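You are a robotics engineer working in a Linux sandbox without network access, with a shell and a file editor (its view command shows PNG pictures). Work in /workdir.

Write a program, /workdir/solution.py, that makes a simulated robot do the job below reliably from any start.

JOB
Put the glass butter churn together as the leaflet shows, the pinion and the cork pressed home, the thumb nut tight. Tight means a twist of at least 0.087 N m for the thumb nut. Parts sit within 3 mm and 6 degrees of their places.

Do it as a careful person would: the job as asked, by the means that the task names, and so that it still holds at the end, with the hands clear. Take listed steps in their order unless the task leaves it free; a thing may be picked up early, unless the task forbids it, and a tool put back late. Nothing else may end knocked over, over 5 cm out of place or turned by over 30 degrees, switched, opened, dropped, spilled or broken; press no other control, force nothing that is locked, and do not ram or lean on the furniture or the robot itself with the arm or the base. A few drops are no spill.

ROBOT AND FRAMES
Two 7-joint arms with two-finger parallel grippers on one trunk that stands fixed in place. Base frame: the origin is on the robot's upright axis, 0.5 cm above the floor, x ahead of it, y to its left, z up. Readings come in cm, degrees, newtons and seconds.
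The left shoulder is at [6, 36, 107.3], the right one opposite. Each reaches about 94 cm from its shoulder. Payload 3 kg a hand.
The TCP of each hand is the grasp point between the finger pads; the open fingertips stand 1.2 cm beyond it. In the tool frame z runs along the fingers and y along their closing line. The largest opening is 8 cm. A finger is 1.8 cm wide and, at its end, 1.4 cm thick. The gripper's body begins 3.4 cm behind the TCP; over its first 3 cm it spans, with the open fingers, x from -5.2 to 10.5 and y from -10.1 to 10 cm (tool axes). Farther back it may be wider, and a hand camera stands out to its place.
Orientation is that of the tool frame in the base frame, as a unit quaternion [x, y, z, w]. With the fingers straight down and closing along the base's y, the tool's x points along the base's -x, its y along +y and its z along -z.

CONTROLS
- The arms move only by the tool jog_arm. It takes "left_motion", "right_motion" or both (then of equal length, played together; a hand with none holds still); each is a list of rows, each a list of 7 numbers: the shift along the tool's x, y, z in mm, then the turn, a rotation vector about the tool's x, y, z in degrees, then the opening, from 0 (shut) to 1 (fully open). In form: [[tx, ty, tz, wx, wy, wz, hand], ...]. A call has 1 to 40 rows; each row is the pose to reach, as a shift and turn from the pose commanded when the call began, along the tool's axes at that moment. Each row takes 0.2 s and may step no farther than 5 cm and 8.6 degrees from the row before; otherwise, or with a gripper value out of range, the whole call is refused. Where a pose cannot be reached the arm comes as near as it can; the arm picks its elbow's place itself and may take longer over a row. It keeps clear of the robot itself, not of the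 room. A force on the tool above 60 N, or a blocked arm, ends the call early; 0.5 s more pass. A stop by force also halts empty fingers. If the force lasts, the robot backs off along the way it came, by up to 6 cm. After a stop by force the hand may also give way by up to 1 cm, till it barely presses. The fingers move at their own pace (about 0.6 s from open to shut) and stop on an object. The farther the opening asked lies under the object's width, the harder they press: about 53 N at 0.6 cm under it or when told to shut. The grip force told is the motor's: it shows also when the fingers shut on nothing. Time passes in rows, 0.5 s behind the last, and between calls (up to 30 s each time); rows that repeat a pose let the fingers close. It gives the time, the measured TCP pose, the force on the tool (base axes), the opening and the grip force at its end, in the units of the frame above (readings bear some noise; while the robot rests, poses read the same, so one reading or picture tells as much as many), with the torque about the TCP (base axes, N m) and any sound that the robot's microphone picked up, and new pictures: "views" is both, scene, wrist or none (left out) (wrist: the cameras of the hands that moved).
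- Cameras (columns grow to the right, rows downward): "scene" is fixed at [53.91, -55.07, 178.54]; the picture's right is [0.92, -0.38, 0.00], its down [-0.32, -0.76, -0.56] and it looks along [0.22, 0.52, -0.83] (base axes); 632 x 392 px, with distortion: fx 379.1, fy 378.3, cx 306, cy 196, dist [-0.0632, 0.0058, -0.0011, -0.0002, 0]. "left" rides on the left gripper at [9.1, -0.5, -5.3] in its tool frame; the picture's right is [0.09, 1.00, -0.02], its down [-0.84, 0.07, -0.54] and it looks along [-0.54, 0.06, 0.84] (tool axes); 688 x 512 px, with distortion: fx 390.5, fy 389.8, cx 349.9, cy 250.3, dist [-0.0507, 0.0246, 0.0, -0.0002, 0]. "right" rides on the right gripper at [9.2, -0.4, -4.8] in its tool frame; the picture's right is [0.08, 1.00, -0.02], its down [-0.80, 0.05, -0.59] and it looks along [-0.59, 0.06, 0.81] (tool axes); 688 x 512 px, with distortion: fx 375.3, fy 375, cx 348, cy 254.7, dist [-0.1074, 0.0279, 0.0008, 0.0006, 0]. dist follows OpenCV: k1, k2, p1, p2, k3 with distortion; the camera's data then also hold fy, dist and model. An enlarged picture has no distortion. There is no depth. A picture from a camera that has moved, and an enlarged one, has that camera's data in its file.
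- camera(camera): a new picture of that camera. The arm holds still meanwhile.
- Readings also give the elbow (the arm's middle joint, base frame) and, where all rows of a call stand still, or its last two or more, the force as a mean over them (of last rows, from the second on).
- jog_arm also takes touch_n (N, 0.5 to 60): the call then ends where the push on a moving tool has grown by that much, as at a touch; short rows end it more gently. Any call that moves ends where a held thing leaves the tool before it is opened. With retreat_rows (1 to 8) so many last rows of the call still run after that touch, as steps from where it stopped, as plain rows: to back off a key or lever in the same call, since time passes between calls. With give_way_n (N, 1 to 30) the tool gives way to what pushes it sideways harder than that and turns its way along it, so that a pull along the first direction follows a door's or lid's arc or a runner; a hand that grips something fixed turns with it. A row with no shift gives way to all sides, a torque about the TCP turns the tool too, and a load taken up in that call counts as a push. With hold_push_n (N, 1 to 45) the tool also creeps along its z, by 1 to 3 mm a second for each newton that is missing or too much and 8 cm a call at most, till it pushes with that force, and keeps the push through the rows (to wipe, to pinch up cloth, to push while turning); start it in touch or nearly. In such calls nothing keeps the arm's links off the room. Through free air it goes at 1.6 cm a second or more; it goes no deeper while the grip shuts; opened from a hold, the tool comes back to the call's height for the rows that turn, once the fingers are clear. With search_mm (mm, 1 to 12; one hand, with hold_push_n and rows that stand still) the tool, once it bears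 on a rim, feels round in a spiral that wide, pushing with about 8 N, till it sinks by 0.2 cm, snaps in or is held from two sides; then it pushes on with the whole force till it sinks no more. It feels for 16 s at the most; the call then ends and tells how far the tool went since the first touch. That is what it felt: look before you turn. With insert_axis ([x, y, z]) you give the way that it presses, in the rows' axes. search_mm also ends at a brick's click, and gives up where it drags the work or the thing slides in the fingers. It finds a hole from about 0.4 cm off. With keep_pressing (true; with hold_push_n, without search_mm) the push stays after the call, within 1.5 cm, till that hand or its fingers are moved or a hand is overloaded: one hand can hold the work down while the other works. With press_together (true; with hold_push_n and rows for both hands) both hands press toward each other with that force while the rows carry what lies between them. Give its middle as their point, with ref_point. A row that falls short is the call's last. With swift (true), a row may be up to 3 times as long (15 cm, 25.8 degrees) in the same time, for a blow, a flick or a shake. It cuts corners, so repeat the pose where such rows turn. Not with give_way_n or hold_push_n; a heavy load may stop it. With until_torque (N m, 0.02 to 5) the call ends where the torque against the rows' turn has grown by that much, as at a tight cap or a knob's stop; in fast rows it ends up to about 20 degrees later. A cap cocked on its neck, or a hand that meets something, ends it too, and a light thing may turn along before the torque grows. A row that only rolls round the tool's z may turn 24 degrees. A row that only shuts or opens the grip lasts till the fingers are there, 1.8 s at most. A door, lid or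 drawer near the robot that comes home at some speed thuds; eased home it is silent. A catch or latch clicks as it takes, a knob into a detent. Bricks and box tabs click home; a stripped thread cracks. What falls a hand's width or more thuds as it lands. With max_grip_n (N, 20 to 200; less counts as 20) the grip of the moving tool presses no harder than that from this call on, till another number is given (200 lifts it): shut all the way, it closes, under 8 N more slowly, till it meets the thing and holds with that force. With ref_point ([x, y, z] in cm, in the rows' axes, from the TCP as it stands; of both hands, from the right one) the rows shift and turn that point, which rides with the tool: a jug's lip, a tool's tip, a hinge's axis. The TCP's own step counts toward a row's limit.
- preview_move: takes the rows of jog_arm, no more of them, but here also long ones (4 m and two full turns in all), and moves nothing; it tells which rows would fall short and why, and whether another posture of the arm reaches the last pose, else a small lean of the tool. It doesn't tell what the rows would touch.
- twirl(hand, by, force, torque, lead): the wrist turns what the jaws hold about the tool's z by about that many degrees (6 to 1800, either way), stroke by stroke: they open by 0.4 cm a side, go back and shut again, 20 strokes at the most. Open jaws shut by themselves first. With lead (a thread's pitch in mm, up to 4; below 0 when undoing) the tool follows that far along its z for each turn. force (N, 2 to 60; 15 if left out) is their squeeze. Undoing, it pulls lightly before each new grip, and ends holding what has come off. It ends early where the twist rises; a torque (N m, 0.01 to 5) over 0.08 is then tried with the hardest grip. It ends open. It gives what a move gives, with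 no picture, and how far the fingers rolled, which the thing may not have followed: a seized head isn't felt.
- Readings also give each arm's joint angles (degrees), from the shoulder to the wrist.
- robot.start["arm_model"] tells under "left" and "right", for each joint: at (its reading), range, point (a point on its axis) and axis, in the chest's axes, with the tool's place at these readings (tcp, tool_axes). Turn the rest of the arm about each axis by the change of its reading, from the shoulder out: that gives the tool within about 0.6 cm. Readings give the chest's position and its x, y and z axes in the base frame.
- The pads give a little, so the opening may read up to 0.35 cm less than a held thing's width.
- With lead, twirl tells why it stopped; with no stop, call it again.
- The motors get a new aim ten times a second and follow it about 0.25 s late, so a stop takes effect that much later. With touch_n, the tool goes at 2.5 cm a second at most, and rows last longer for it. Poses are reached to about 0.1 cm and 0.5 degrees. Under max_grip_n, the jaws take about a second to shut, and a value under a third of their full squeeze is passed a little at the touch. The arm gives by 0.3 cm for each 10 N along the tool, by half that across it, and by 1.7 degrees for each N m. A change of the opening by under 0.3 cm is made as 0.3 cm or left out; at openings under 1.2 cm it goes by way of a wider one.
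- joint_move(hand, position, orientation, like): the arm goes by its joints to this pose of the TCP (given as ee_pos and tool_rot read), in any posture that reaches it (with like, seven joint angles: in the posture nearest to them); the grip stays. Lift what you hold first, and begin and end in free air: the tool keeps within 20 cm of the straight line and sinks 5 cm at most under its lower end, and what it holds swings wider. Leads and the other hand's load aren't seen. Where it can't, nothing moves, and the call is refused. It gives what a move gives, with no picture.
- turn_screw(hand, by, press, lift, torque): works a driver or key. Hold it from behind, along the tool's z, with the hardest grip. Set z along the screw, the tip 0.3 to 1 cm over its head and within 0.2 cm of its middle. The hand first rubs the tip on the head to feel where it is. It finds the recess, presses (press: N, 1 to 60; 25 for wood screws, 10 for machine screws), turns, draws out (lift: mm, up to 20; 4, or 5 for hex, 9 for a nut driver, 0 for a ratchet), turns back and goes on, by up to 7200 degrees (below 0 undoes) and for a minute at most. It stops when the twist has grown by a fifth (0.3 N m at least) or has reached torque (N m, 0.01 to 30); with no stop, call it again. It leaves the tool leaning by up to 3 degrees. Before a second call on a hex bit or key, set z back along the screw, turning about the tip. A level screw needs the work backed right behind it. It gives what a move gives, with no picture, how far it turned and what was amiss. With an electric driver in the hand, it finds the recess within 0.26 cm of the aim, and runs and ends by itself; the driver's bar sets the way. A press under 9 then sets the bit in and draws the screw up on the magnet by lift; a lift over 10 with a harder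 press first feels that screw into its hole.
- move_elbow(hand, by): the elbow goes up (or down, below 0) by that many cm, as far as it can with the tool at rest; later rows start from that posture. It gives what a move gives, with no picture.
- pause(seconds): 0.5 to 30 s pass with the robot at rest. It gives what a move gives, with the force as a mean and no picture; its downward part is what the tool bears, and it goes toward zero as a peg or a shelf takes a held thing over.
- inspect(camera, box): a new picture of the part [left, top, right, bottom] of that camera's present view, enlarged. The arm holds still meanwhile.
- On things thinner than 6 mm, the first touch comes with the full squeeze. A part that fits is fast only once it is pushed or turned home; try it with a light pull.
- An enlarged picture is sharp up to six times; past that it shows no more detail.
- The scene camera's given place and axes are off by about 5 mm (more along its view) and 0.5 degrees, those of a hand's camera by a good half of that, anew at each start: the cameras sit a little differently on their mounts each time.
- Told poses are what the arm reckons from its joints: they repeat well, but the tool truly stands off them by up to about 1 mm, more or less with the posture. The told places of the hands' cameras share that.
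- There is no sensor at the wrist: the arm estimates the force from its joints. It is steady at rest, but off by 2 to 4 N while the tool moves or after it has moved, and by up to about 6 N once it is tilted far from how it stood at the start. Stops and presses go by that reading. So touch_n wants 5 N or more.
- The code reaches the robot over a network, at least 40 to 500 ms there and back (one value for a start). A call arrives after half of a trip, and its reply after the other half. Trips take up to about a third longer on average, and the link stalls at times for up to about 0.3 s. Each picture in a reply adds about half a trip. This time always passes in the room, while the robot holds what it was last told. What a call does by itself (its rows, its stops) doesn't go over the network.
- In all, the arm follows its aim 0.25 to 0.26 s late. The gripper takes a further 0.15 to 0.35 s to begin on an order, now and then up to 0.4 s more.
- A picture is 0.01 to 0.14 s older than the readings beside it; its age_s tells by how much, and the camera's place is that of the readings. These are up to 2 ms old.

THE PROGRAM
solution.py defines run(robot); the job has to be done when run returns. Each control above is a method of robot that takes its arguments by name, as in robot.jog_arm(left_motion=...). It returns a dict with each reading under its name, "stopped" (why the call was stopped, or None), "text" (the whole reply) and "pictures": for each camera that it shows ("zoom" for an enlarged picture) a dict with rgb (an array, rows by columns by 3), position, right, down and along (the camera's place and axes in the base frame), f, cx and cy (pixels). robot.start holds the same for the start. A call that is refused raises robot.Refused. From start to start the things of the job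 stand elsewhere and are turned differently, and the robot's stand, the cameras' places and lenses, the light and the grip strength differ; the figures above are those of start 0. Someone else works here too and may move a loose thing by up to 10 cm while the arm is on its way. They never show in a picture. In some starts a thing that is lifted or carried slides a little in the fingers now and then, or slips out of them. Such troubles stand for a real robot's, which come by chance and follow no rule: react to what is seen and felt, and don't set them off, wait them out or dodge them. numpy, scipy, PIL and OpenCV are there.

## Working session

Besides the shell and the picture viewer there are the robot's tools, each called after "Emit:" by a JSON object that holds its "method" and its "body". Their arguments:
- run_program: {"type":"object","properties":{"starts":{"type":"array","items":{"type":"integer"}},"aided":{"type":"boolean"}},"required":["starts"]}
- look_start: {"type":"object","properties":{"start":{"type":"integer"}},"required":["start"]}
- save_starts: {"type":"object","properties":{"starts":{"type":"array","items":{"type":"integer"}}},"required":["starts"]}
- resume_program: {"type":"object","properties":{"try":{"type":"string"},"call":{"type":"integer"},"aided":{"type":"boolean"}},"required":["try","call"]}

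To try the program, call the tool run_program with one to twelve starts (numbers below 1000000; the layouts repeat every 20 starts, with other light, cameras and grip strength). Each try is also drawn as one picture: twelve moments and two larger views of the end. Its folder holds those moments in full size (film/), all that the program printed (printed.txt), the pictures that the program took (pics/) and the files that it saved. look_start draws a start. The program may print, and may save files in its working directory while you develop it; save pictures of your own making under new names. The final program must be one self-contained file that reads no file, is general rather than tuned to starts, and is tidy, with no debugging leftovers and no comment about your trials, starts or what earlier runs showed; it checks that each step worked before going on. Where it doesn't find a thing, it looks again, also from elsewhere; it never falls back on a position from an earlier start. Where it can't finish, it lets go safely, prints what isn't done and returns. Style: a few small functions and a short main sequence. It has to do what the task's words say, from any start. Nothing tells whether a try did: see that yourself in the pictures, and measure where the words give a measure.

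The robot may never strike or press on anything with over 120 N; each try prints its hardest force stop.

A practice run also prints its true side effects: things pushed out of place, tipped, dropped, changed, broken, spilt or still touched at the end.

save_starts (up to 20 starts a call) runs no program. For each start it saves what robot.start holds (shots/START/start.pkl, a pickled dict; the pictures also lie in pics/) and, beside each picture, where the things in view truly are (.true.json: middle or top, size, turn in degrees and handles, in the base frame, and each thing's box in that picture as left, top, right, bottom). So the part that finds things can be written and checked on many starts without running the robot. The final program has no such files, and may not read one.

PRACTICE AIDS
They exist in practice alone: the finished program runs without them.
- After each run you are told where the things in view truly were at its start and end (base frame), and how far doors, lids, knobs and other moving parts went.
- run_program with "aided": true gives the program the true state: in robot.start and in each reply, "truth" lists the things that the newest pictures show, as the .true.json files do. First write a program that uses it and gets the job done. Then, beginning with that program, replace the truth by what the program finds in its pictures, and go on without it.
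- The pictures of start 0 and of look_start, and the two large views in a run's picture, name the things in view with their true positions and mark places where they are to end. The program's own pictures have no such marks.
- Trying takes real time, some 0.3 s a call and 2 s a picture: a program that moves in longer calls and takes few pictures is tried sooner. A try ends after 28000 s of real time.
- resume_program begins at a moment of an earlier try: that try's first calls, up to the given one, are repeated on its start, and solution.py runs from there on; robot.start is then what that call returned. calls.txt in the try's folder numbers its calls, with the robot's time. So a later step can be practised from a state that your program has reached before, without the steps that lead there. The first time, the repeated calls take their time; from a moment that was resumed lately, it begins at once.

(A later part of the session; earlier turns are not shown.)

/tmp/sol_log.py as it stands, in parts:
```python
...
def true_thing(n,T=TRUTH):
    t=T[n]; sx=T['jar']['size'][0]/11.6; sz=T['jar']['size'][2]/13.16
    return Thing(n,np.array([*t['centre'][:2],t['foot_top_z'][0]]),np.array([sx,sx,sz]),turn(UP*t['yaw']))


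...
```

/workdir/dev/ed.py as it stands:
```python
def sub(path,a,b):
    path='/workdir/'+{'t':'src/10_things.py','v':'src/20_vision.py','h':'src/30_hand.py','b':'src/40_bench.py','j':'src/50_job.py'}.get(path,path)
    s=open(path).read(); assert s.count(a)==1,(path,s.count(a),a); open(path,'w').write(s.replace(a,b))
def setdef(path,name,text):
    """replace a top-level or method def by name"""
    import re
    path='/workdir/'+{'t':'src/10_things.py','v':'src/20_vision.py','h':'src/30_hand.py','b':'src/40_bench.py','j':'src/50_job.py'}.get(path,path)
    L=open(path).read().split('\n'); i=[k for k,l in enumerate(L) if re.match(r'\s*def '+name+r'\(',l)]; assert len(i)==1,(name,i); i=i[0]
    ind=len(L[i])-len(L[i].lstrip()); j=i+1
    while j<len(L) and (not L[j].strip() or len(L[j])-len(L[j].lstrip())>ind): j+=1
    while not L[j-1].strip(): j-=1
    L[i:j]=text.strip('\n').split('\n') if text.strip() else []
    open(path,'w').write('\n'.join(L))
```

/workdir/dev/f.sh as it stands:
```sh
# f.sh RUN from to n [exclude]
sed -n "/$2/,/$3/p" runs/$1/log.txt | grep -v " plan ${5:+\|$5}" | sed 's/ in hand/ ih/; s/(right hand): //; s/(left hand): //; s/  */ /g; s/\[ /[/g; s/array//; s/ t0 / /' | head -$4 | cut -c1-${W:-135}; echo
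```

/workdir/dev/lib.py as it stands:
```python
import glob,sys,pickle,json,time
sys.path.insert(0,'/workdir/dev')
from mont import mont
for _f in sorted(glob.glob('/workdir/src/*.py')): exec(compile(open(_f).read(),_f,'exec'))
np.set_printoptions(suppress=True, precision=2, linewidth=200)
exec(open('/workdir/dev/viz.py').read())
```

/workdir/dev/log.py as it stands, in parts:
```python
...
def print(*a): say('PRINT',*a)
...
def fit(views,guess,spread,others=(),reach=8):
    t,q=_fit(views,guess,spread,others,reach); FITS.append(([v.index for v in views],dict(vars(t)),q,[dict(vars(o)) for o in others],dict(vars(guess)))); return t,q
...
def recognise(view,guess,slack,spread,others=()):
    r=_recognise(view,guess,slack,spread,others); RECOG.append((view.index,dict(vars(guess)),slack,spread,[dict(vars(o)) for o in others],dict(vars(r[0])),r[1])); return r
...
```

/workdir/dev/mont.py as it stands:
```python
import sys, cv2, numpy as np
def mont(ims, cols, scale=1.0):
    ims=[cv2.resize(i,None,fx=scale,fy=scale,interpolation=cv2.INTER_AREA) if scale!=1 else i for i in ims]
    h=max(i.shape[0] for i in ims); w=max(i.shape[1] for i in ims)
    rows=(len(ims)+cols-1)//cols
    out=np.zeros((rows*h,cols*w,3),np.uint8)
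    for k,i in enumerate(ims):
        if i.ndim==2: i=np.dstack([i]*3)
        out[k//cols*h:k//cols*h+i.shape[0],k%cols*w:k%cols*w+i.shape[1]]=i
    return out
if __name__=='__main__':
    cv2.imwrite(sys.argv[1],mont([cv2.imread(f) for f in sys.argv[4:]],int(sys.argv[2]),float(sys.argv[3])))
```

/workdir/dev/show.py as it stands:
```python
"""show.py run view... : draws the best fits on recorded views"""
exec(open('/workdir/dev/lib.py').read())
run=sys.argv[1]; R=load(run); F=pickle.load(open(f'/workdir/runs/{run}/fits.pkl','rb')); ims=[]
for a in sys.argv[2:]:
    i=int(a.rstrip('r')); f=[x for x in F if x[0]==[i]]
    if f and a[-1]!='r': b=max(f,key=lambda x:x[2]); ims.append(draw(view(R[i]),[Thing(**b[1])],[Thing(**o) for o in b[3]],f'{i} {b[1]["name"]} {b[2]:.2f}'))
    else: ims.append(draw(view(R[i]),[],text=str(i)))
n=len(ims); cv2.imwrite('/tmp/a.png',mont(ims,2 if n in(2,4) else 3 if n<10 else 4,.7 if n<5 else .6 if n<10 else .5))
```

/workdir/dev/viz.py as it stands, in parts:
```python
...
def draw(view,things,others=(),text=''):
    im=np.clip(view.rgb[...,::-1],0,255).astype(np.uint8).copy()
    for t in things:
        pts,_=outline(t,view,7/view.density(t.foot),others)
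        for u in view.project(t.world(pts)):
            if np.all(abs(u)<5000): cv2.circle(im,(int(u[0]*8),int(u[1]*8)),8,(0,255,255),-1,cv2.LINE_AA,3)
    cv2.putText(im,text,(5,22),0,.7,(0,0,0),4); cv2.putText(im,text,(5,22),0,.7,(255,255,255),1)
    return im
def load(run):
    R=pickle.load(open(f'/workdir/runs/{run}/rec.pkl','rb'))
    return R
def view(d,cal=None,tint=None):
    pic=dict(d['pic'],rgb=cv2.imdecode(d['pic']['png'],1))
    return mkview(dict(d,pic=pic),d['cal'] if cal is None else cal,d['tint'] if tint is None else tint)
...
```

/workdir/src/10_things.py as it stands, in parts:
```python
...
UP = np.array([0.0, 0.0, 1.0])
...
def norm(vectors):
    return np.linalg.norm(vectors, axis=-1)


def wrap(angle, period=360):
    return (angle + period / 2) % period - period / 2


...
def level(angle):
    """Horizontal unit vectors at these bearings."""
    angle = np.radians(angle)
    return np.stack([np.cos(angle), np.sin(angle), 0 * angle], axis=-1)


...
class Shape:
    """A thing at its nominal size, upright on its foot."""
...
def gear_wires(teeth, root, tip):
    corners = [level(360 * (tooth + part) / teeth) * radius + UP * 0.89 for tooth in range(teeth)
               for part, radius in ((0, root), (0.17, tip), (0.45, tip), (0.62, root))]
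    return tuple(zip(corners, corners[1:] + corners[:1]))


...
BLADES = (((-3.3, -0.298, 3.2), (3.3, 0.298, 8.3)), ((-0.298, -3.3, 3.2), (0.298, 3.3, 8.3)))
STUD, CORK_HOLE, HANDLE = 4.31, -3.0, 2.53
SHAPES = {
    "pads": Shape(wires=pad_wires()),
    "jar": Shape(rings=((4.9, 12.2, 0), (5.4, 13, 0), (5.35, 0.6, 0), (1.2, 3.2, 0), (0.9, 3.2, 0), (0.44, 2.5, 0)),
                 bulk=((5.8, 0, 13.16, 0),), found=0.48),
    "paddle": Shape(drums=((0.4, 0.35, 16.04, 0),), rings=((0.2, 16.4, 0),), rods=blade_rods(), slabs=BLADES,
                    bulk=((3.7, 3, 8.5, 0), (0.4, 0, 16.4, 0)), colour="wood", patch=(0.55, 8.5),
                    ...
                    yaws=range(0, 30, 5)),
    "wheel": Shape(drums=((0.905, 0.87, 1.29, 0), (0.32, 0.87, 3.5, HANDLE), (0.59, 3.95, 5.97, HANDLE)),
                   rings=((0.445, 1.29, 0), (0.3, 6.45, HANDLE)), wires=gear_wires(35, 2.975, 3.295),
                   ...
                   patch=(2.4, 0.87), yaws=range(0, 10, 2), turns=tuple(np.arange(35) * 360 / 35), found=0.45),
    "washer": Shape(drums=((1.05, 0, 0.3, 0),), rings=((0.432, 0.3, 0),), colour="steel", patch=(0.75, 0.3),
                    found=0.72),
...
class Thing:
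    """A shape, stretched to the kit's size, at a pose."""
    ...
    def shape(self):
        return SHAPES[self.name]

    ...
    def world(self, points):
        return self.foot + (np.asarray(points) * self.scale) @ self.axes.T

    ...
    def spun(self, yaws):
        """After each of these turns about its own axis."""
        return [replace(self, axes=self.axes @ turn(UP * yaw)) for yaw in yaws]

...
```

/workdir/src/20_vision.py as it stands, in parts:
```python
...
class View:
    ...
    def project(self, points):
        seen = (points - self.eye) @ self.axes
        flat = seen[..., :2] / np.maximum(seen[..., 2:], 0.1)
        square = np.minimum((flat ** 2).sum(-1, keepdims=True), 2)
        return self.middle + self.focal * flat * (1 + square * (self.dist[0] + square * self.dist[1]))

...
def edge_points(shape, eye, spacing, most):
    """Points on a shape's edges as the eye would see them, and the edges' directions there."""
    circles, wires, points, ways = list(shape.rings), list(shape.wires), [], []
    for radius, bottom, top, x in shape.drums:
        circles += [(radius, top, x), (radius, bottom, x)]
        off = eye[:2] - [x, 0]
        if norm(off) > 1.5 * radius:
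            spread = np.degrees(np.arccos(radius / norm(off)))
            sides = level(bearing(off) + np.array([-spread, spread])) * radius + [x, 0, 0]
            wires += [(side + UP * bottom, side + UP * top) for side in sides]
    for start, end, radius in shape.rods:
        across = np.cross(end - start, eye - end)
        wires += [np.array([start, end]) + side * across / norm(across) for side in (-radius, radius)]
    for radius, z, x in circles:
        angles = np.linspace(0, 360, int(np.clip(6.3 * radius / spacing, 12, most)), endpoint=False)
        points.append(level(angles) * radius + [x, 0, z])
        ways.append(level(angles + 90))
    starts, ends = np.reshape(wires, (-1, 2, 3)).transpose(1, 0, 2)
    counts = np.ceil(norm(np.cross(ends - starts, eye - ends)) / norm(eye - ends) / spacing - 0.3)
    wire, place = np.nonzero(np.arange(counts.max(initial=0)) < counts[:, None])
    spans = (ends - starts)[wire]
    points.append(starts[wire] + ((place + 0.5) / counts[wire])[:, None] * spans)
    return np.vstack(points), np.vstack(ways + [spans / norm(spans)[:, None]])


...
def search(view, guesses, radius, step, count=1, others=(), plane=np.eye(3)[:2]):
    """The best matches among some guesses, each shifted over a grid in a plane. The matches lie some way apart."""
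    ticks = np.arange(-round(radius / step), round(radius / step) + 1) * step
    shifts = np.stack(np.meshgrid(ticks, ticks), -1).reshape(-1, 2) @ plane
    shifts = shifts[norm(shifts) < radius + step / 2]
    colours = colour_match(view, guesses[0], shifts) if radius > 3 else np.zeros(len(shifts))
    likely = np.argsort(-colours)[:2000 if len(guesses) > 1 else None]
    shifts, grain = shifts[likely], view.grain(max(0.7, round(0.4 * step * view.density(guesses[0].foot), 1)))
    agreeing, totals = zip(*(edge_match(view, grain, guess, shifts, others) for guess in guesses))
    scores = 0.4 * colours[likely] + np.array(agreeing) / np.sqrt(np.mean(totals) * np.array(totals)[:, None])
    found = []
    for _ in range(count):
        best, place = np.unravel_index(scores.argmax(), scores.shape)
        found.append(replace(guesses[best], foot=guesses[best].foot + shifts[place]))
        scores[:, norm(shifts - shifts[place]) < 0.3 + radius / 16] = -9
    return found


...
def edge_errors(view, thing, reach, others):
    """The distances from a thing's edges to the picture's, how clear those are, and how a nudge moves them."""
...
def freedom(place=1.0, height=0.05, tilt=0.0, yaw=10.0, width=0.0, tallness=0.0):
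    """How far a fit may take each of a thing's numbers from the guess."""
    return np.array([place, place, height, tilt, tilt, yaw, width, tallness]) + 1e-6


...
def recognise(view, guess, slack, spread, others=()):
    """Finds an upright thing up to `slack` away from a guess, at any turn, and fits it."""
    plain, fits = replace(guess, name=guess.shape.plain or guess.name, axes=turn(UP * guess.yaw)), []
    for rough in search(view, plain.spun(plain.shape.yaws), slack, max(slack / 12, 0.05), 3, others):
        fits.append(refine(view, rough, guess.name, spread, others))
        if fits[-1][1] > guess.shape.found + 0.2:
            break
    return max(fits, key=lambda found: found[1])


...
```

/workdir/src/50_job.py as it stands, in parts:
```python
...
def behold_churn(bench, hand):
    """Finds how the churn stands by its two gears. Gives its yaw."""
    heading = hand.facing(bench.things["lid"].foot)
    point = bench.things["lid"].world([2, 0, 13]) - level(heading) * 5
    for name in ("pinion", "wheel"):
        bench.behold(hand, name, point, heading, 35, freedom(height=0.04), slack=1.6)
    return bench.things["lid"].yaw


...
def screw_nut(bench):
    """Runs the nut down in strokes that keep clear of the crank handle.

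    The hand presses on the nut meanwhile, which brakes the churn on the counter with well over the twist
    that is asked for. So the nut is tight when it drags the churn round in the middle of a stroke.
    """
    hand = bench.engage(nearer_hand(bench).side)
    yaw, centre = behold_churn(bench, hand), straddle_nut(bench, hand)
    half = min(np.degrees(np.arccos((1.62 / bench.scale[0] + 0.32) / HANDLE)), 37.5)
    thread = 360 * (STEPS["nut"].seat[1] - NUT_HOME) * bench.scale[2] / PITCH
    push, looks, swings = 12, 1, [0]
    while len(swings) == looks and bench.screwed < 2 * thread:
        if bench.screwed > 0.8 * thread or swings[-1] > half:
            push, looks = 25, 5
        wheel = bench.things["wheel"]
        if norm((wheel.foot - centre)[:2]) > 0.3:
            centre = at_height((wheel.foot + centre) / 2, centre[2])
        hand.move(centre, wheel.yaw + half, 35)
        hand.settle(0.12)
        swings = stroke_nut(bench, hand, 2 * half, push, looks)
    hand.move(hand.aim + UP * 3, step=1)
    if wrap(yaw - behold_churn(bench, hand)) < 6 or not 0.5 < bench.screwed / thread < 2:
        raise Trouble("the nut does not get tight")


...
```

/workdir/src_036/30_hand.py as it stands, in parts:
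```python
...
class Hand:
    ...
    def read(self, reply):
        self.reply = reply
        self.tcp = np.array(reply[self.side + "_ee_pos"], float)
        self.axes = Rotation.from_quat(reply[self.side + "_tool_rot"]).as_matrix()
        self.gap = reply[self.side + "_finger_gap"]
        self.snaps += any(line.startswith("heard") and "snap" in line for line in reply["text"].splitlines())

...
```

View /tmp/a.png

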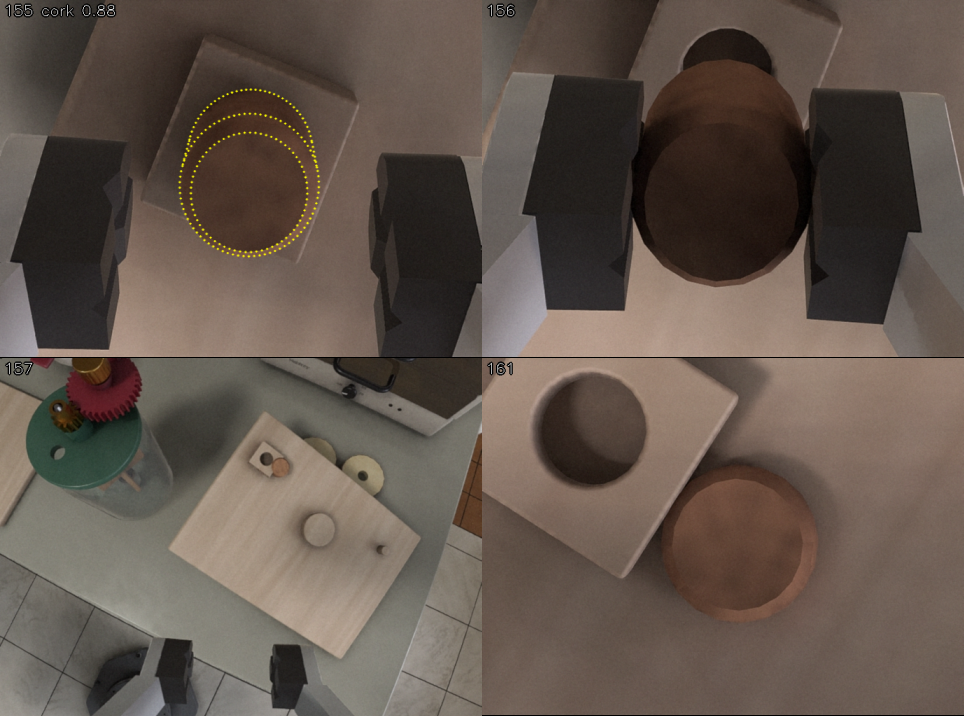

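```bash
cd /workdir
W=125 bash dev/f.sh 038_start87 "#606" END 24 "glance\|is_seated\|install\|recover\|PRINT\|rest_at"; W=150 bash dev/f.sh 038_start92 "screw_nut" "#284" 16;  W=170 bash dev/f.sh 038_start95 "examine *lid" "install *wheel" 50 "settle\|rest_at\|recover\|False $"
```

```text
 821 #606 examine cork[79.58 -15.12 86.89] y-1 t5.5 ERR[-0.02 -0.02 0.19] y57 t5 
 824 #608 jog {'touch_n'} row 5 touch [79.51 -14.79 90.7 ] f [-0.2, -2.1, 3.2] gap 3.1
 828 #611 > pick cork -59.15 35
 838 #618 examine cork[79.98 -14.96 86.9 ] y2 t1.7 ERR[-0.12 0.14 0.2 ] y70 t4 
 842 #620 jog {'touch_n'} row 12 the arm was blocked (forearm on something outside) [80.45 -14.56 92.06] f [-1.8, 1.0, 1.5] g
 846 #623 > pick cork 15.87 35
 858 #630 examine cork[80.02 -15.13 86.99] y4 t5.7 ERR[-0.08 -0.03 0.29] y72 t4 
 861 #632 jog {'touch_n'} row 6 touch [80.1 -14.84 90.71] f [0.0, -1.1, 3.1] gap 3.1
 866 #635 > pick cork -59.26 35
 875 #642 examine cork[80.44 -15.07 86.85] y3 t2.4 ERR[-0.06 0.13 0.05] y69 t4 
 878 #644 jog {'touch_n'} row 8 the arm was blocked (forearm on something outside) [81.11 -14.85 92.24] f [-0.4, -0.3, 1.7] g
 883 #647 > pick cork 55.70 35
 895 #654 examine cork[80.49 -15.22 87.04] y4 t5.4 ERR[-0.01 -0.02 0.24] y70 t4 
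 898 #656 jog {'touch_n'} row 6 touch [80.45 -14.86 90.6 ] f [-1.6, -2.2, 4.0] gap 3.1
 903 #659 > pick cork 0.59 35
 911 #665 examine cork[81.56 -15.29 87.06] y4 t4.4 ERR[-0.04 0.01 0.26] y107 t4 
 914 #667 jog {'touch_n'} row 8 touch [81.59 -15.02 90.76] f [-0.4, 0.5, 4.5] gap 3.1
 919 #671 FINAL pad 0.0/+0.0/0 lid 0.1/-0.0/0 pin 0.1/-0.0/0 whe 0.1/-0.0/0 was 0.1/+0.1/0 nut 0.1/+0.1/0 cor 24.1/-13.0/4
 919 #671 END cpu 64 pics 173

 264 #236 > screw_nut 
 267 #238 rest_at [57.01 -35.96 118.97] [-109.0, 54.1, 124.5, 135.0, -65.3, 57.2, -137.0] None
 273 #240 glance pinion[66.09 1.11 108.74] y41 t0.0 ERR[-0.01 -0.09 -0.46] y-60 v66 (pinion q0.86)
 274 #242 glance wheel[70.43 0.62 109.07] y-6 t0.0 ERR[-0.07 -0.08 -0.03] y1 v67 (wheel q0.86)
 274 #242 behold_churn -6.48 
 278 #246 glance wheel[70.41 0.61 109.08] y-7 t0.0 ERR[-0.09 -0.09 -0.02] y0 v68 (wheel q0.85)
 282 #249 settle 0.07 1
 288 #253 glance wheel[70.28 0.55 109.07] y-7 t0.2 ERR[-0.12 -0.05 -0.03] y-0 v69 (wheel q0.40) true [70.4, 0.6, 112.3] t0
 288 #253 churn_swing 0.54 screwed 0 tw -0.05 gap 2.57
 299 #259 glance wheel[70.22 0.66 109.09] y-7 t0.4 ERR[-0.08 -0.04 -0.01] y1 v70 (wheel q0.37) true [70.3, 0.7, 112.3] t0
 299 #259 churn_swing 0.01 screwed 74 tw -0.07 gap 2.59
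 310 #265 glance wheel[70.35 0.43 109.08] y-163 t0.2 ERR[-0.15 0.03 -0.02] y-154 v71 (wheel q0.80)
 310 #265 churn_swing 155.52 screwed 149 tw -0.13 gap 2.43
 315 #268 jog set() None 7 at its end (1 is at the shoulder); short by 0.1 cm and 9.0 degrees) [70.47 0.62 112.18] f [-0.6, -0.6, -1.4] gap 3.73
 315 #268 PRINT trouble: the left hand does not get to its place
 315 #268 > recover 

 42 #33 examine lid[66.19 39.8 96.46] y61 t0.0 ERR[-0.01 0.1 -0.14] y-0 
 42 #33 take_measure 95.37 [110.81 110.81 108.64] true 95.5 [111.21 111.21 107.9 ]
 46 #36 glance paddle[67.58 54.69 96.46] y30 t1.8 ERR[0.28 -0.01 -0.14] y-89 v21 (paddle q0.87)
 47 #38 glance paddle[67.27 54.75 96.46] y29 t0.3 ERR[-0.03 0.05 -0.14] y-90 v22 (paddle q0.93)
 47 #38 PRINT trouble: the paddle does not lie still
 54 #43 glance lid[66.19 39.73 96.5 ] y61 t0.0 ERR[-0.01 0.03 -0.1 ] y-0 v23 (lid q0.92)
 55 #45 glance lid[66.21 39.78 96.51] y61 t0.0 ERR[0.01 0.08 -0.09] y-0 v24 (lid q0.86)
 55 #45 examine lid[66.19 39.75 96.42] y60 t0.0 ERR[-0.01 0.05 -0.18] y-1 
 55 #45 take_measure 95.33 [111.38 111.38 109.1 ] true 95.5 [111.21 111.21 107.9 ]
 59 #48 glance paddle[67.35 54.48 96.42] y30 t1.9 ERR[0.05 -0.22 -0.18] y-89 v25 (paddle q0.85)
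 61 #50 glance paddle[67.3 54.72 96.42] y29 t0.3 ERR[0. 0.02 -0.18] y-90 v26 (paddle q0.88)
 61 #50 PRINT trouble: the paddle does not lie still
 67 #55 glance lid[66.16 39.75 96.4 ] y61 t0.0 ERR[-0.04 0.05 -0.2 ] y-0 v27 (lid q0.90)
 69 #57 glance lid[66.17 39.77 96.43] y61 t0.0 ERR[-0.03 0.07 -0.17] y-0 v28 (lid q0.90)
 69 #57 examine lid[66.16 39.76 96.39] y61 t0.0 ERR[-0.04 0.06 -0.21] y-0 
 69 #57 take_measure 95.30 [111.5 111.5 109.39] true 95.5 [111.21 111.21 107.9 ]
 72 #60 glance paddle[67.23 54.74 96.4 ] y30 t0.3 ERR[-0.07 0.04 -0.2 ] y-89 v29 (paddle q0.92)
 74 #62 glance paddle[67.27 54.73 96.4 ] y29 t0.3 ERR[-0.03 0.03 -0.2 ] y-90 v30 (paddle q0.89)
 74 #62 examine paddle[67.24 54.77 96.4 ] y30 t0.3 ERR[-0.06 0.07 -0.2 ] y-89 
 74 #62 take_measure 95.32 [111.5 111.5 107.58] true 95.5 [111.21 111.21 107.9 ]
 74 #62 > install paddle
 74 #62 > pick paddle 17.01 35
 79 #66 glance paddle[67.6 54.6 96.41] y30 t2.0 ERR[0.3 -0.1 -0.19] y-89 v31 (paddle q0.86)
 80 #68 glance paddle[67.29 54.72 96.52] y30 t0.2 ERR[-0.01 0.02 -0.08] y-89 v32 (paddle q0.90)
 80 #68 examine paddle[67.27 54.73 96.52] y30 t0.3 ERR[-0.03 0.03 -0.08] y-89 
 87 #73 check_hold paddle[67.31 54.75 99.08] y29 t0.3 ERR[0.01 0.05 -0.02] y-90 q0.95 v[33] gap 0.86 ih [-9.41 0.02 13.42]
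 87 #73 > thread_on paddle -19.69
 93 #77 glance jar[67.16 14.23 95.36] y-0 t0.0 ERR[-0.04 0.03 -0.14] y99 v34 (jar q0.76)
 93 #77 find_entry [67.16 14.23 98.86] ('q0.76 v[34]', ([67.2 , 14.2 , 99.01]))
 95 #79 check_hold paddle[67.15 14.32 110.18] y-7 t0.4 ERR[-0.05 0.12 -0.02] y-89 q0.94 v[35] gap 0.86 ih [-9.41 -0.02 13.46]
 109 #87 jog {'touch_n'} row 15 touch [67.19 14.28 112.97] f [-2.2, 0.9, 0.6] gap 0.86
 109 #87 lower 0.11 
 113 #92 glance paddle[67.15 14.33 96.54] y-8 t0.3 ERR[-0.05 0.13 -0.06] y-90 v36 (paddle q0.95)
 113 #92 is_seated True SEAT paddle [-0.01 0.09 0.1 ] 0.3
 113 #92 > install lid
 113 #92 > pick lid 23.54 35
 119 #96 glance lid[66.18 39.84 96.41] y61 t0.2 ERR[-0.02 0.14 -0.19] y-0 v37 (lid q0.95)
 121 #98 glance lid[66.16 39.73 96.49] y61 t0.5 ERR[-0.04 0.03 -0.11] y-0 v38 (lid q0.92)
 121 #98 examine lid[66.16 39.76 96.52] y61 t0.3 ERR[-0.04 0.06 -0.08] y-0 
 127 #103 check_hold lid[66.21 39.75 98.95] y61 t0.3 ERR[0.01 0.05 -0.05] y-0 q0.91 v[39] gap 2.59 ih [-1.89 0.04 2.74]
 127 #103 > thread_on lid -24.61
 132 #107 glance paddle[67.17 14.31 96.54] y-8 t0.3 ERR[-0.03 0.11 -0.06] y-90 v40 (paddle q0.92)
 132 #107 find_entry [67.25 14.27 114.18] ('q0.92 v[40]', ([67.2 , 14.2 , 114.28]))
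 134 #109 check_hold lid[67.24 14.27 114.75] y13 t0.3 ERR[0.04 0.07 -0.05] y-0 q0.85 v[41] gap 2.59 ih [-1.89 0.05 2.76]
 147 #118 jog {'touch_n'} row 13 touch [67.14 14.29 111.91] f [-0.7, 0.3, 0.3] gap 2.59
 147 #118 lower -0.04 
 151 #122 glance lid[67.18 14.31 108.52] y12 t0.3 ERR[-0.02 0.11 -0.18] y0 v42 (lid q0.85)
 151 #122 is_seated True SEAT lid [0.02 0.07 -0.08] 0.3
 151 #122 > install pinion
 154 #124 > scan pinion wheel washer nut cork
```

```bash
cd /workdir && W=175 bash dev/f.sh 038_start95 "thread_on *pinion" "install *washer" 22 "settle\|rest_at\|recover\|False $"; grep -A2 "#55[34]" runs/038_start95/log.txt | cut -c1-150 | head -3; python3 dev/show.py 038_start95 21 $(grep -A3 "thread_on *pinion" runs/038_start95/log.txt | grep check_hold | sed 's/.* v\[\([0-9]*\)\].*/\1/' | awk '{print $1, $1+4, $1+7}')
```

```text
 172 #141 > thread_on pinion 39.40
 176 #145 glance lid[67.22 14.24 108.53] y12 t0.0 ERR[0.02 0.04 -0.17] y0 v52 (lid q0.91)
 176 #145 find_entry [67.22 14.24 114.18] ('q0.95 v[52]', ([67.2 , 14.2 , 114.36]))
 178 #147 check_hold pinion[67.28 14.29 114.7 ] y27 t0.4 ERR[-0.02 -0.01 -0.1 ] y-89 q0.90 v[53] gap 2.02 ih [-1.08 0.04 1.49]
 188 #156 jog {'touch_n'} row 13 touch [67.21 14.36 113.98] f [-0.6, 0.2, 3.1] gap 2.02
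 188 #156 lower 0.11 
 191 #157 jog {'hold_push_n'} None heard: snap [66.95 14.37 113.53] f [1.8, 0.4, 45.1] gap 1.98
 192 #158 press_home 
 195 #160 > install wheel
 195 #160 > turn_round wheel -6.70
 195 #160 > pick wheel 74.03 0
 204 #165 glance wheel[74.49 -12.36 97.61] y153 t0.4 ERR[0.19 -0.06 -0.09] y-0 v54 (wheel q0.82)
 206 #167 glance wheel[74.48 -12.31 97.66] y153 t1.0 ERR[0.18 -0.01 -0.04] y0 v55 (wheel q0.79)
 206 #167 examine wheel[74.48 -12.34 97.63] y153 t1.0 ERR[0.18 -0.04 -0.07] y0 
 213 #174 check_hold wheel[74.51 -12.38 100.17] y143 t0.4 ERR[0.11 -0.08 -0.03] y-10 q0.74 v[57] gap 1.3 ih [-0.52 2.9 5.29]
 213 #174 > put_down wheel[74.48 -12.34 97.63] y153 t1.0 ERR[0.08 -0.04 -2.57] y0 -85.97
 227 #179 jog {'touch_n'} row 14 touch [77.41 -12.71 102.91] f [0.4, 0.8, 0.1] gap 1.3
 227 #179 lower -0.01 
 230 #181 > pick wheel 13.99 47
 236 #186 glance wheel[74.5 -12.47 97.54] y-6 t1.1 ERR[-0.1 0.03 -0.16] y1 v58 (wheel q0.93)
 238 #188 glance wheel[74.51 -12.45 97.47] y-6 t0.7 ERR[-0.09 0.05 -0.23] y1 v59 (wheel q0.93)
 238 #188 examine wheel[74.5 -12.45 97.47] y-6 t1.0 ERR[-0.1 0.05 -0.23] y1 

 777 #554  glance  v144 (pinion q0.09) true [67.5, 16.7, 113.1] t0
 777 #554  PRINT trouble: the pinion is not where it was
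 777 #554 > recover  pinion
```

View /tmp/a.png

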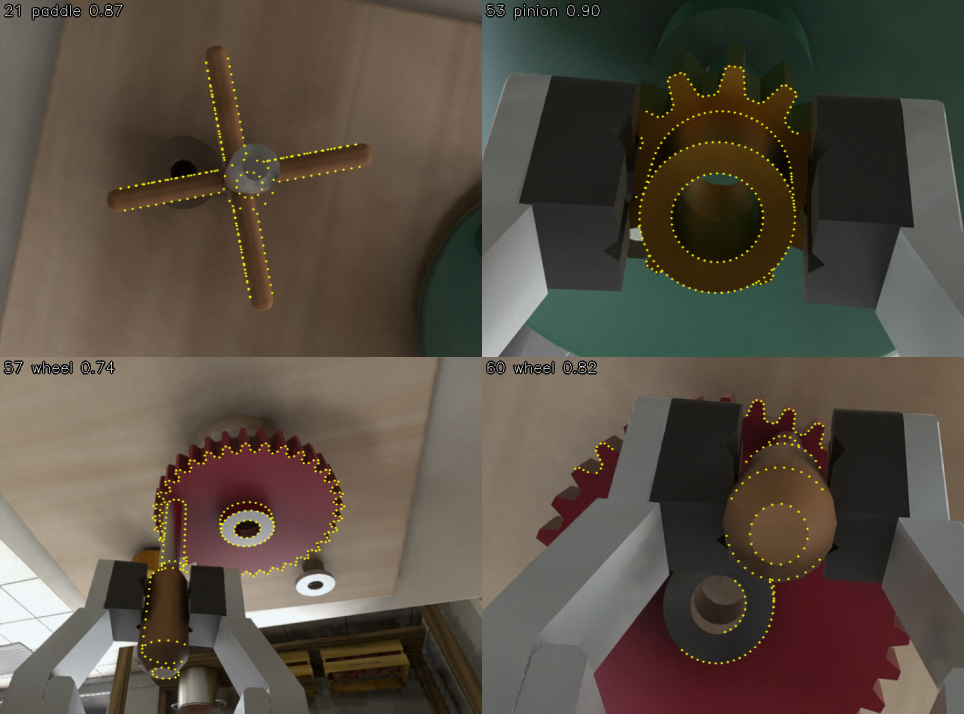

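```bash
cd /workdir && W=165 bash dev/f.sh 038_start95 "#53[0-9]" "#572" 34 "settle\|rest_at\|recover\|False $\|glance  *wheel"; python3 dev/show.py 038_start95 136 139 141 142 143 145r
```

```text
 750 #531 jog {'hold_push_n'} None [71.92 14.82 115.48] f [3.0, -1.0, 25.9] gap 2.81
 750 #532 churn_swing 0.03 screwed 2333 tw 0.05 gap 2.81
 752 #533 jog {'hold_push_n'} None [71.93 14.77 115.46] f [0.8, -0.4, 24.3] gap 2.81
 752 #534 churn_swing 0.10 screwed 2333 tw 0.08 gap 2.81
 754 #535 jog {'hold_push_n'} None [71.92 14.75 115.44] f [2.2, -1.0, 25.9] gap 2.81
 754 #536 churn_swing 0.26 screwed 2333 tw 0.12 gap 2.81
 756 #537 jog {'hold_push_n'} None [71.91 14.73 115.41] f [1.4, -2.2, 22.6] gap 2.81
 756 #538 churn_swing 0.61 screwed 2333 tw 0.19 gap 2.81
 758 #539 jog {'hold_push_n'} None [71.88 14.74 115.24] f [-0.4, -1.4, 22.7] gap 2.77
 758 #540 churn_swing 0.62 screwed 2333 tw 0.41 gap 2.77
 767 #545 jog {'hold_push_n'} None [71.85 14.63 115.49] f [-1.5, -1.6, 25.2] gap 2.66
 767 #546 churn_swing 6.14 screwed 2406 tw 0.33 gap 2.66
 769 #547 jog {'hold_push_n'} None [71.83 14.61 115.49] f [-2.7, -2.5, 24.6] gap 2.66
 769 #548 churn_swing 15.17 screwed 2406 tw 0.23 gap 2.66
 777 #554 glance v144 (pinion q0.09) true [67.5, 16.7, 113.1] t0
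 777 #554 PRINT trouble: the pinion is not where it was
 777 #554 > scan pinion
 779 #557 glance pinion[67.53 16.72 112.03] y24 t0.0 ERR[0.03 0.02 -0.07] y-59 v146 (pinion q0.96)
 779 #557 > screw_nut 
 781 #559 glance pinion[67.5 16.75 112.04] y24 t0.0 ERR[-0. 0.05 -0.06] y-59 v147 (pinion q0.96)
 782 #561 behold_churn -25.49 
 793 #568 jog set() None row 16 (row 16: the arm is stretched; short by 0.2 cm and 8.0 degrees) [71.6 14.55 115.37] f [-0.7, -2.0, 0.6] gap 3.96
 793 #568 PRINT trouble: the left hand does not get to its place
 795 #569 jog set() None : row 1 (row 1: the arm is stretched; short by 1.2 cm and 0.0 degrees) [71.51 14.7 116.44] f [0.3, -1.6, 2.2] gap 3.96
```

View /tmp/a.png

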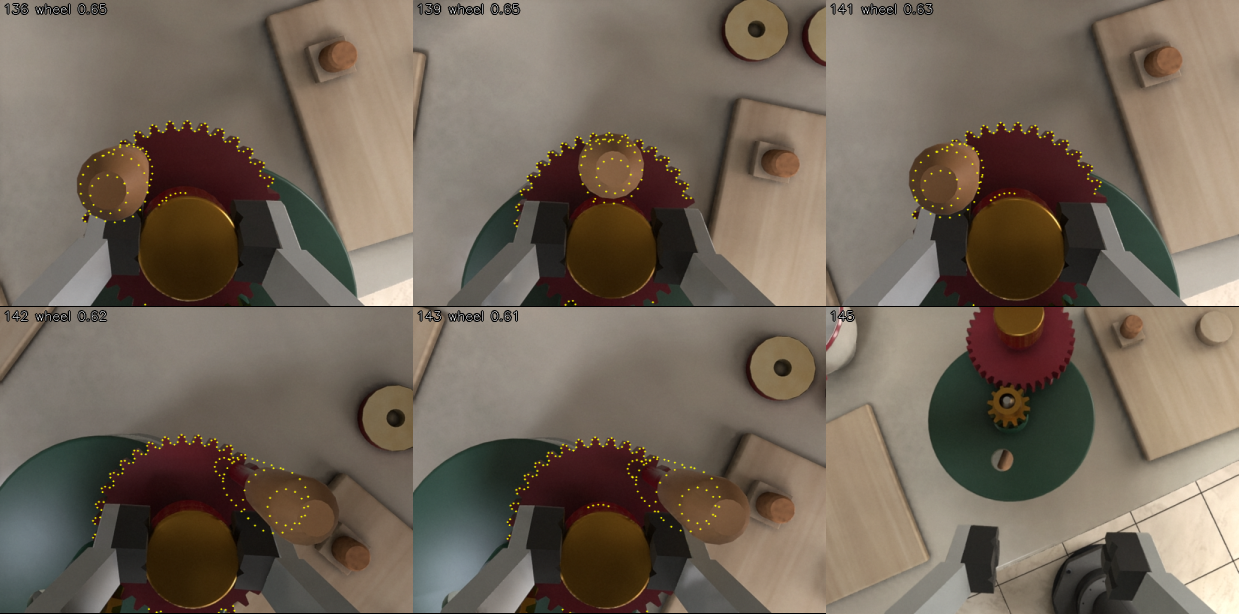

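```bash
cd /workdir && cat > dev/wheel_test.py <<'E'
exec(open('/workdir/dev/lib.py').read())
from multiprocessing import Pool
def one(run):
    R=load(run); out=[]; C=[c for c in pickle.load(open(f'runs/{run}/recog.pkl','rb')) if c[1]['name']=='wheel']
    for k,(i,g,slack,spread,others,res,q) in enumerate(C):
        T=R[i]['T']; tt=true_thing('wheel',T); e0=wrap(Thing(**res).yaw-tt.yaw)
        if norm((tt.foot-g['foot'])[:2])>slack or T['wheel']['tilt']>2 or (k%int(sys.argv[2]) and abs(e0)<5 and q>.55): continue
        v=view(R[i]); o=[Thing(**o) for o in others]; t,s=recognise(v,Thing(**g),slack,spread,o)
        out.append((run,i,round(e0),round(wrap(t.yaw-tt.yaw)),round(q,2),round(s,2),round(t.foot[2]-tt.foot[2],2),draw(v,[t],o,f'{run} {i}')))
    return out
if __name__=='__main__':
    O=sum(Pool(2).map(one,sorted(p.split('/')[1] for p in glob.glob(f'runs/{sys.argv[1]}*/recog.pkl'))),[])
    print(len(O),'old bad',sum(abs(o[2])>5 for o in O),'new bad',sum(abs(o[3])>5 for o in O),'q',np.percentile([o[5] for o in O],[0,5,50]))
    B=sorted([o for o in O if abs(o[3])>5],key=lambda o:-abs(o[3]))
    for o in B[:8]: print(*o[:7])
    if B: cv2.imwrite('/tmp/a.png',mont([o[7] for o in B[:6]],3,.55))
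E
python3 dev/wheel_test.py 038 6; cp /tmp/a.png /tmp/b.png; python3 - <<'E'
exec(open('/workdir/dev/ed.py').read())
sub('v','np.sqrt(np.mean(totals) * np.array(totals)[:, None])','np.mean(totals)')
E
python3 dev/wheel_test.py 038 6;  python3 dev/show.py 038_start95 144; python3 -c "
import cv2,numpy as np
a=cv2.imread('/tmp/a.png');b=cv2.imread('/tmp/b.png');a=a[:,:482];a=np.pad(a,((0,0),(0,b.shape[1]-a.shape[1]),(0,0)));cv2.imwrite('/tmp/a.png',np.vstack([b,a]))"
```

```text
157 old bad 11 new bad 11 q [0.57 0.64 0.75]
038_start92 71 -154 -154 0.8 0.8 -0.02
038_start95 155 103 103 0.84 0.84 -0.01
038_start95 149 92 92 0.82 0.82 -0.02
038_start95 152 82 82 0.87 0.87 -0.02
038_start95 164 72 72 0.9 0.9 -0.06
038_start95 158 62 62 0.84 0.84 -0.04
038_start95 161 62 62 0.87 0.87 -0.06
038_start95 142 11 11 0.62 0.62 -0.02
157 old bad 11 new bad 4 q [0.57 0.64 0.75]
038_start95 142 11 11 0.62 0.62 -0.02
038_start95 122 -10 -10 0.58 0.58 -0.03
038_start95 127 -10 -10 0.57 0.57 -0.02
038_start95 143 10 10 0.61 0.61 -0.02
```

View /tmp/a.png

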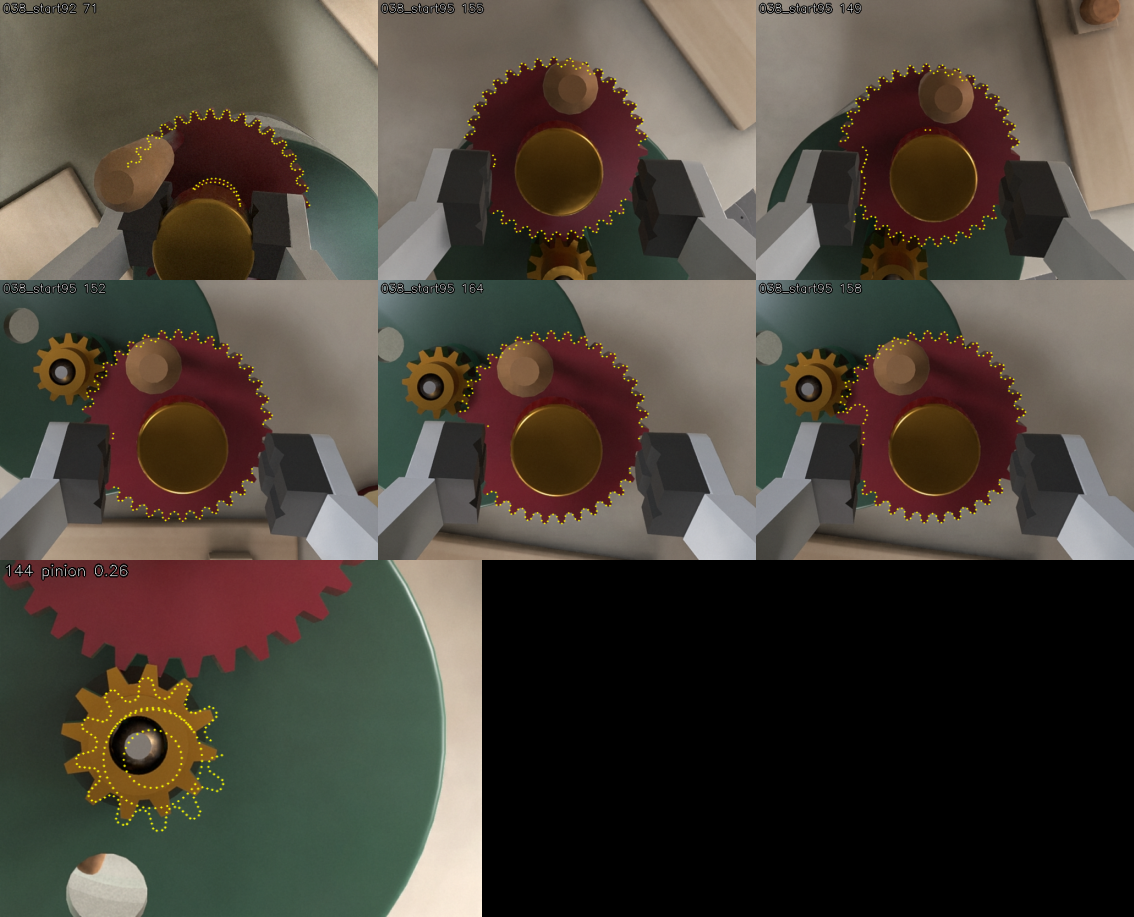

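```bash
cd /workdir && python3 - <<'E'
exec(open('/workdir/dev/lib.py').read())
ims=[]
for run,k in (('038_start95',142),('038_start95',122),('038_start92',71),('038_start90',70)):
    R=load(run); i,g,slack,spread,others,res,q=[r for r in pickle.load(open(f'runs/{run}/recog.pkl','rb')) if r[0]>=k and r[1]['name']=='wheel'][0]
    t=Thing(**res); tt=true_thing('wheel',R[i]['T']); t=t.spun([round(wrap(tt.yaw-t.yaw)/(360/35))*360/35])[0]
    v=view(R[i]); im=draw(v,[t],[Thing(**o) for o in others]); c=v.project(t.world([HANDLE,0,4.5])).astype(int)
    im=np.pad(im,((150,150),(150,150),(0,0)))[c[1]+20:c[1]+280,c[0]:c[0]+300]; ims.append(cv2.resize(im,None,fx=1.6,fy=1.6)); print(t.scale/tt.scale,t.foot-tt.foot)
cv2.imwrite('/tmp/a.png',np.vstack([np.hstack(ims[:2]),np.hstack(ims[2:])]))
E
```

```text
[1. 1. 1.] [-0.12  0.06 -0.02]
[1. 1. 1.] [-0.13  0.06 -0.03]
[1.   1.   1.01] [-0.15  0.03 -0.02]
[1. 1. 1.] [-0.07 -0.13  0.03]
```

View /tmp/a.png

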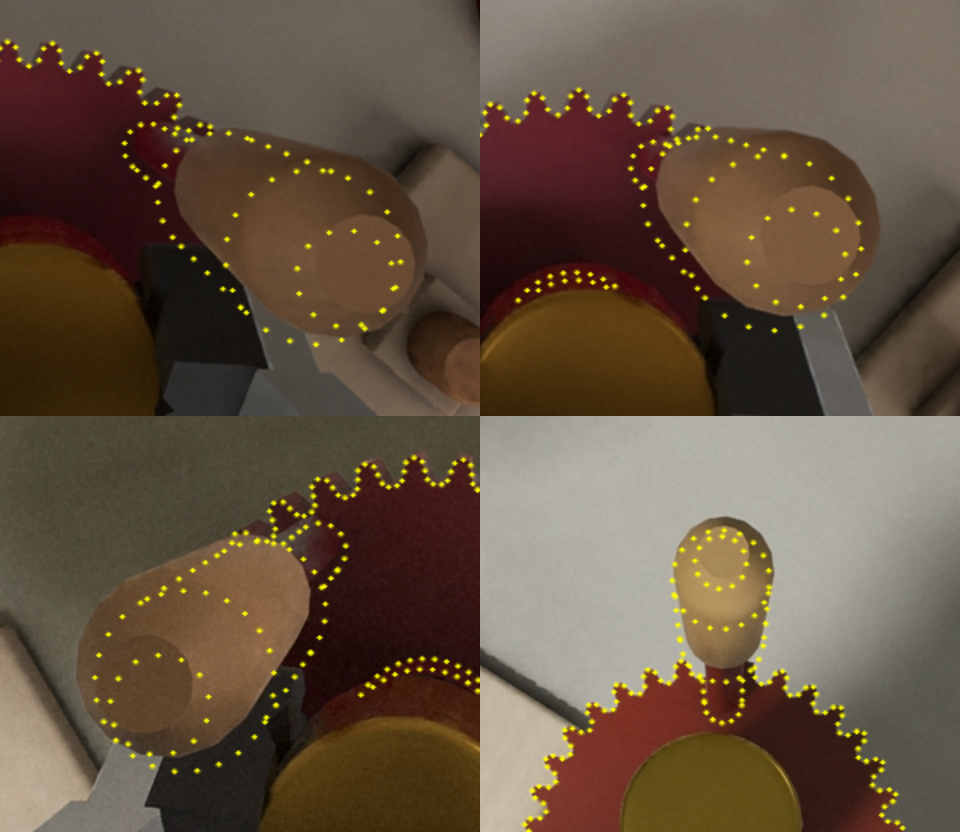

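```bash
cd /workdir && cat > dev/wcal.py <<'E'
exec(open('/workdir/dev/lib.py').read())
def shape(p):
    root,tip,z,a,b,H,r1,z1,r2,z2,r3,z3,rh,zh,rp=p
    c=[level(360*(k+.31+f)/35)*r+UP*z for k in range(35) for f,r in ((-a,root),(-b,tip),(b,tip),(a,root))]
    SHAPES['wheel']=replace(SHAPES['wheel'],wires=tuple(zip(c,c[1:]+c[:1])),cores=((2.9,0,z-.02,0),(r1,z1,z2,H)),
      drums=((rh,z,zh,0),(rp,z,3.5,H),(r1,z1,z1+.3,H),(r2,z2-.3,z2,H)),rings=((.445,zh,0),(r3,z3,H)))
p=np.array([2.975,3.295,.89,.31,.14,2.6,.52,3.95,.61,5.97,.28,6.45,.905,1.29,.32]); S=[.02,.02,.04,.02,.02,.02,.015,.1,.015,.06,.015,.04,.015,.04,.015]
shape(p); D=[]
for run in sorted(p_.split('/')[1] for p_ in glob.glob('runs/038_*/recog.pkl')):
    R=load(run); C=[c for c in pickle.load(open(f'runs/{run}/recog.pkl','rb')) if c[1]['name']=='wheel' and c[6]>.55]
    for c in [C[k] for k in (1,2,5,7,8,12,20)]+C[-4:-3]:
        T=R[c[0]]['T']; tt=true_thing('wheel',T)
        if T['wheel']['tilt']<1 and norm(tt.foot-c[5]['foot'])<.5: D.append([view(R[c[0]]),tt,tt,[Thing(**o) for o in c[4] if o['name'] in('nut','washer')],R[c[0]]['gap']<3.1 and c[0]>66])
def cost(p):
    shape(p); c=0;n=0
    for v,t,tt,o,_ in D:
        d,cl,_=edge_errors(v,t,5,o); c+=np.sum(np.where(cl>.3,np.minimum(d*d,9),9)); n+=len(d)
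    return c/n
for it in range(6):
    shape(p); Q=[]
    for d in D: d[1],q=fit([d[0]],d[2],freedom(.1,.01,.1),d[3]); Q.append(q)
    E=np.array([(d[1].foot-d[2].foot)@d[2].axes for d in D]); n=np.array([d[4] for d in D])
    print(np.round(p,3).tolist(),round(cost(p),2),round(np.mean(Q),2),E[n].mean(0),E[~n].mean(0),flush=True)
    for k,s in enumerate(S):
        c=[cost(p+np.eye(len(p))[k]*s*j) for j in (-2,-1,0,1,2)]; a=np.polyfit([-2,-1,0,1,2],c,2)
        p[k]+=s*(np.clip(-a[1]/2/a[0]*1.3,-2,2) if a[0]>0 else np.argmin(c)-2)
E
time python3 dev/wcal.py
```

```text
[2.975, 3.295, 0.89, 0.31, 0.14, 2.6, 0.52, 3.95, 0.61, 5.97, 0.28, 6.45, 0.905, 1.29, 0.32] 1.87 0.8 [-0.05  0.01  0.  ] [-0.09 -0.01  0.  ]
[2.974, 3.296, 0.891, 0.317, 0.138, 2.64, 0.55, 3.823, 0.617, 6.004, 0.306, 6.485, 0.901, 1.31, 0.291] 1.33 0.85 [-0.06  0.01 -0.  ] [-0.09 -0.01  0.  ]
[2.974, 3.294, 0.892, 0.322, 0.136, 2.644, 0.551, 4.023, 0.613, 5.996, 0.295, 6.475, 0.901, 1.312, 0.301] 1.24 0.86 [-0.06  0.01 -0.  ] [-0.09 -0.01  0.  ]
[2.974, 3.294, 0.892, 0.323, 0.134, 2.644, 0.559, 3.987, 0.614, 5.991, 0.297, 6.472, 0.9, 1.311, 0.298] 1.27 0.86 [-0.06  0.01 -0.  ] [-0.09 -0.01  0.  ]
[2.974, 3.294, 0.89, 0.324, 0.135, 2.644, 0.553, 3.925, 0.614, 5.988, 0.296, 6.47, 0.9, 1.312, 0.299] 1.31 0.86 [-0.06  0.01 -0.  ] [-0.09 -0.01  0.  ]
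[2.974, 3.294, 0.889, 0.324, 0.136, 2.644, 0.549, 3.8, 0.614, 5.986, 0.296, 6.469, 0.9, 1.309, 0.298] 1.32 0.85 [-0.06  0.01 -0.  ] [-0.09 -0.01  0.  ]
real	3m5.475s
user	3m3.043s
sys	0m1.932s
```

```bash
cd /workdir && python3 - <<'E'
exec(open('/workdir/dev/ed.py').read())
sub('t','4.31, -3.0, 2.53','4.31, -3.0, 2.64')
s=open('src/10_things.py').read(); a=s.index('    "wheel": Shape('); b=s.index('    "washer": Shape(')
sub('t',s[a:b],'''    "wheel": Shape(drums=((0.9, 0.87, 1.31, 0), (0.3, 0.87, 3.5, HANDLE), (0.555, 3.95, 4.25, HANDLE),
                          (0.614, 5.69, 5.99, HANDLE)), rings=((0.445, 1.31, 0), (0.3, 6.47, HANDLE)),
                   wires=gear_wires(35, 2.975, 3.295), rods=(((HANDLE, 0, 4.3), (HANDLE, 0, 5.6), 0.585),),
                   cores=((3.15, 0, 0.87, 0), (0.57, 4.3, 5.7, HANDLE)), bulk=((3.3, 0, 0.9, 0), (0.62, 3.5, 6.5, HANDLE)),
                   colour="red", patch=(2.4, 0.87), yaws=range(0, 10, 2), turns=tuple(np.arange(35) * 360 / 35),
                   found=0.45),
''')
sub('v','np.cross(end - start, eye - end)\n        wires += [np.array','np.cross(eye - start, eye - end)\n        wires += [np.array')
sub('j','1.62 / bench.scale[0]','1.7 / bench.scale[0]')
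sub('j','freedom(height=0.04), slack=1.6)','freedom(height=0.04), slack=3)')
sub('v','max(slack / 12, 0.05)','np.clip(slack / 12, 0.05, 0.12)')
E
python3 dev/wheel_test.py 03[68] 10; grep "glance.*cork" runs/038_start92/log.txt | sed -n 3,8p | cut -c1-170; ls runs/019_start43; python3 dev/show.py 038_start92 122r 123r 124r 125r 126r 127r
```

```text
164 old bad 12 new bad 0 q [0.61 0.8  0.86]
 651 #492   glance cork[ 74.94 -16.26  95.1 ] y0 t0.4 ERR[ 0.04 -0.16 -0.1 ] y-2 t0 v120 (cork q0.90)
 661 #503   glance  v123 (cork q0.42) true [73.9, -14.9, 96.1] t5
 661 #504   glance  v124 (cork q0.40) true [73.9, -14.9, 96.1] t5
 661 #505   glance cork[ 73.85 -14.96  94.71] y0 t0.0 ERR[-0.05 -0.06 -0.19] y-37 t5 v125 (cork q0.84)
 666 #508   glance cork[ 74.03 -14.98  94.87] y0 t4.7 ERR[ 0.13 -0.08 -0.03] y-37 t5 v126 (cork q0.92)
 668 #510   glance  v127 (cork q0.22) true [69.6, -14.5, 96.2] t51
calls.txt
film
film.png
fits.pkl
log.txt
pics
printed.txt
rec.pkl
solution.py
states.txt
```

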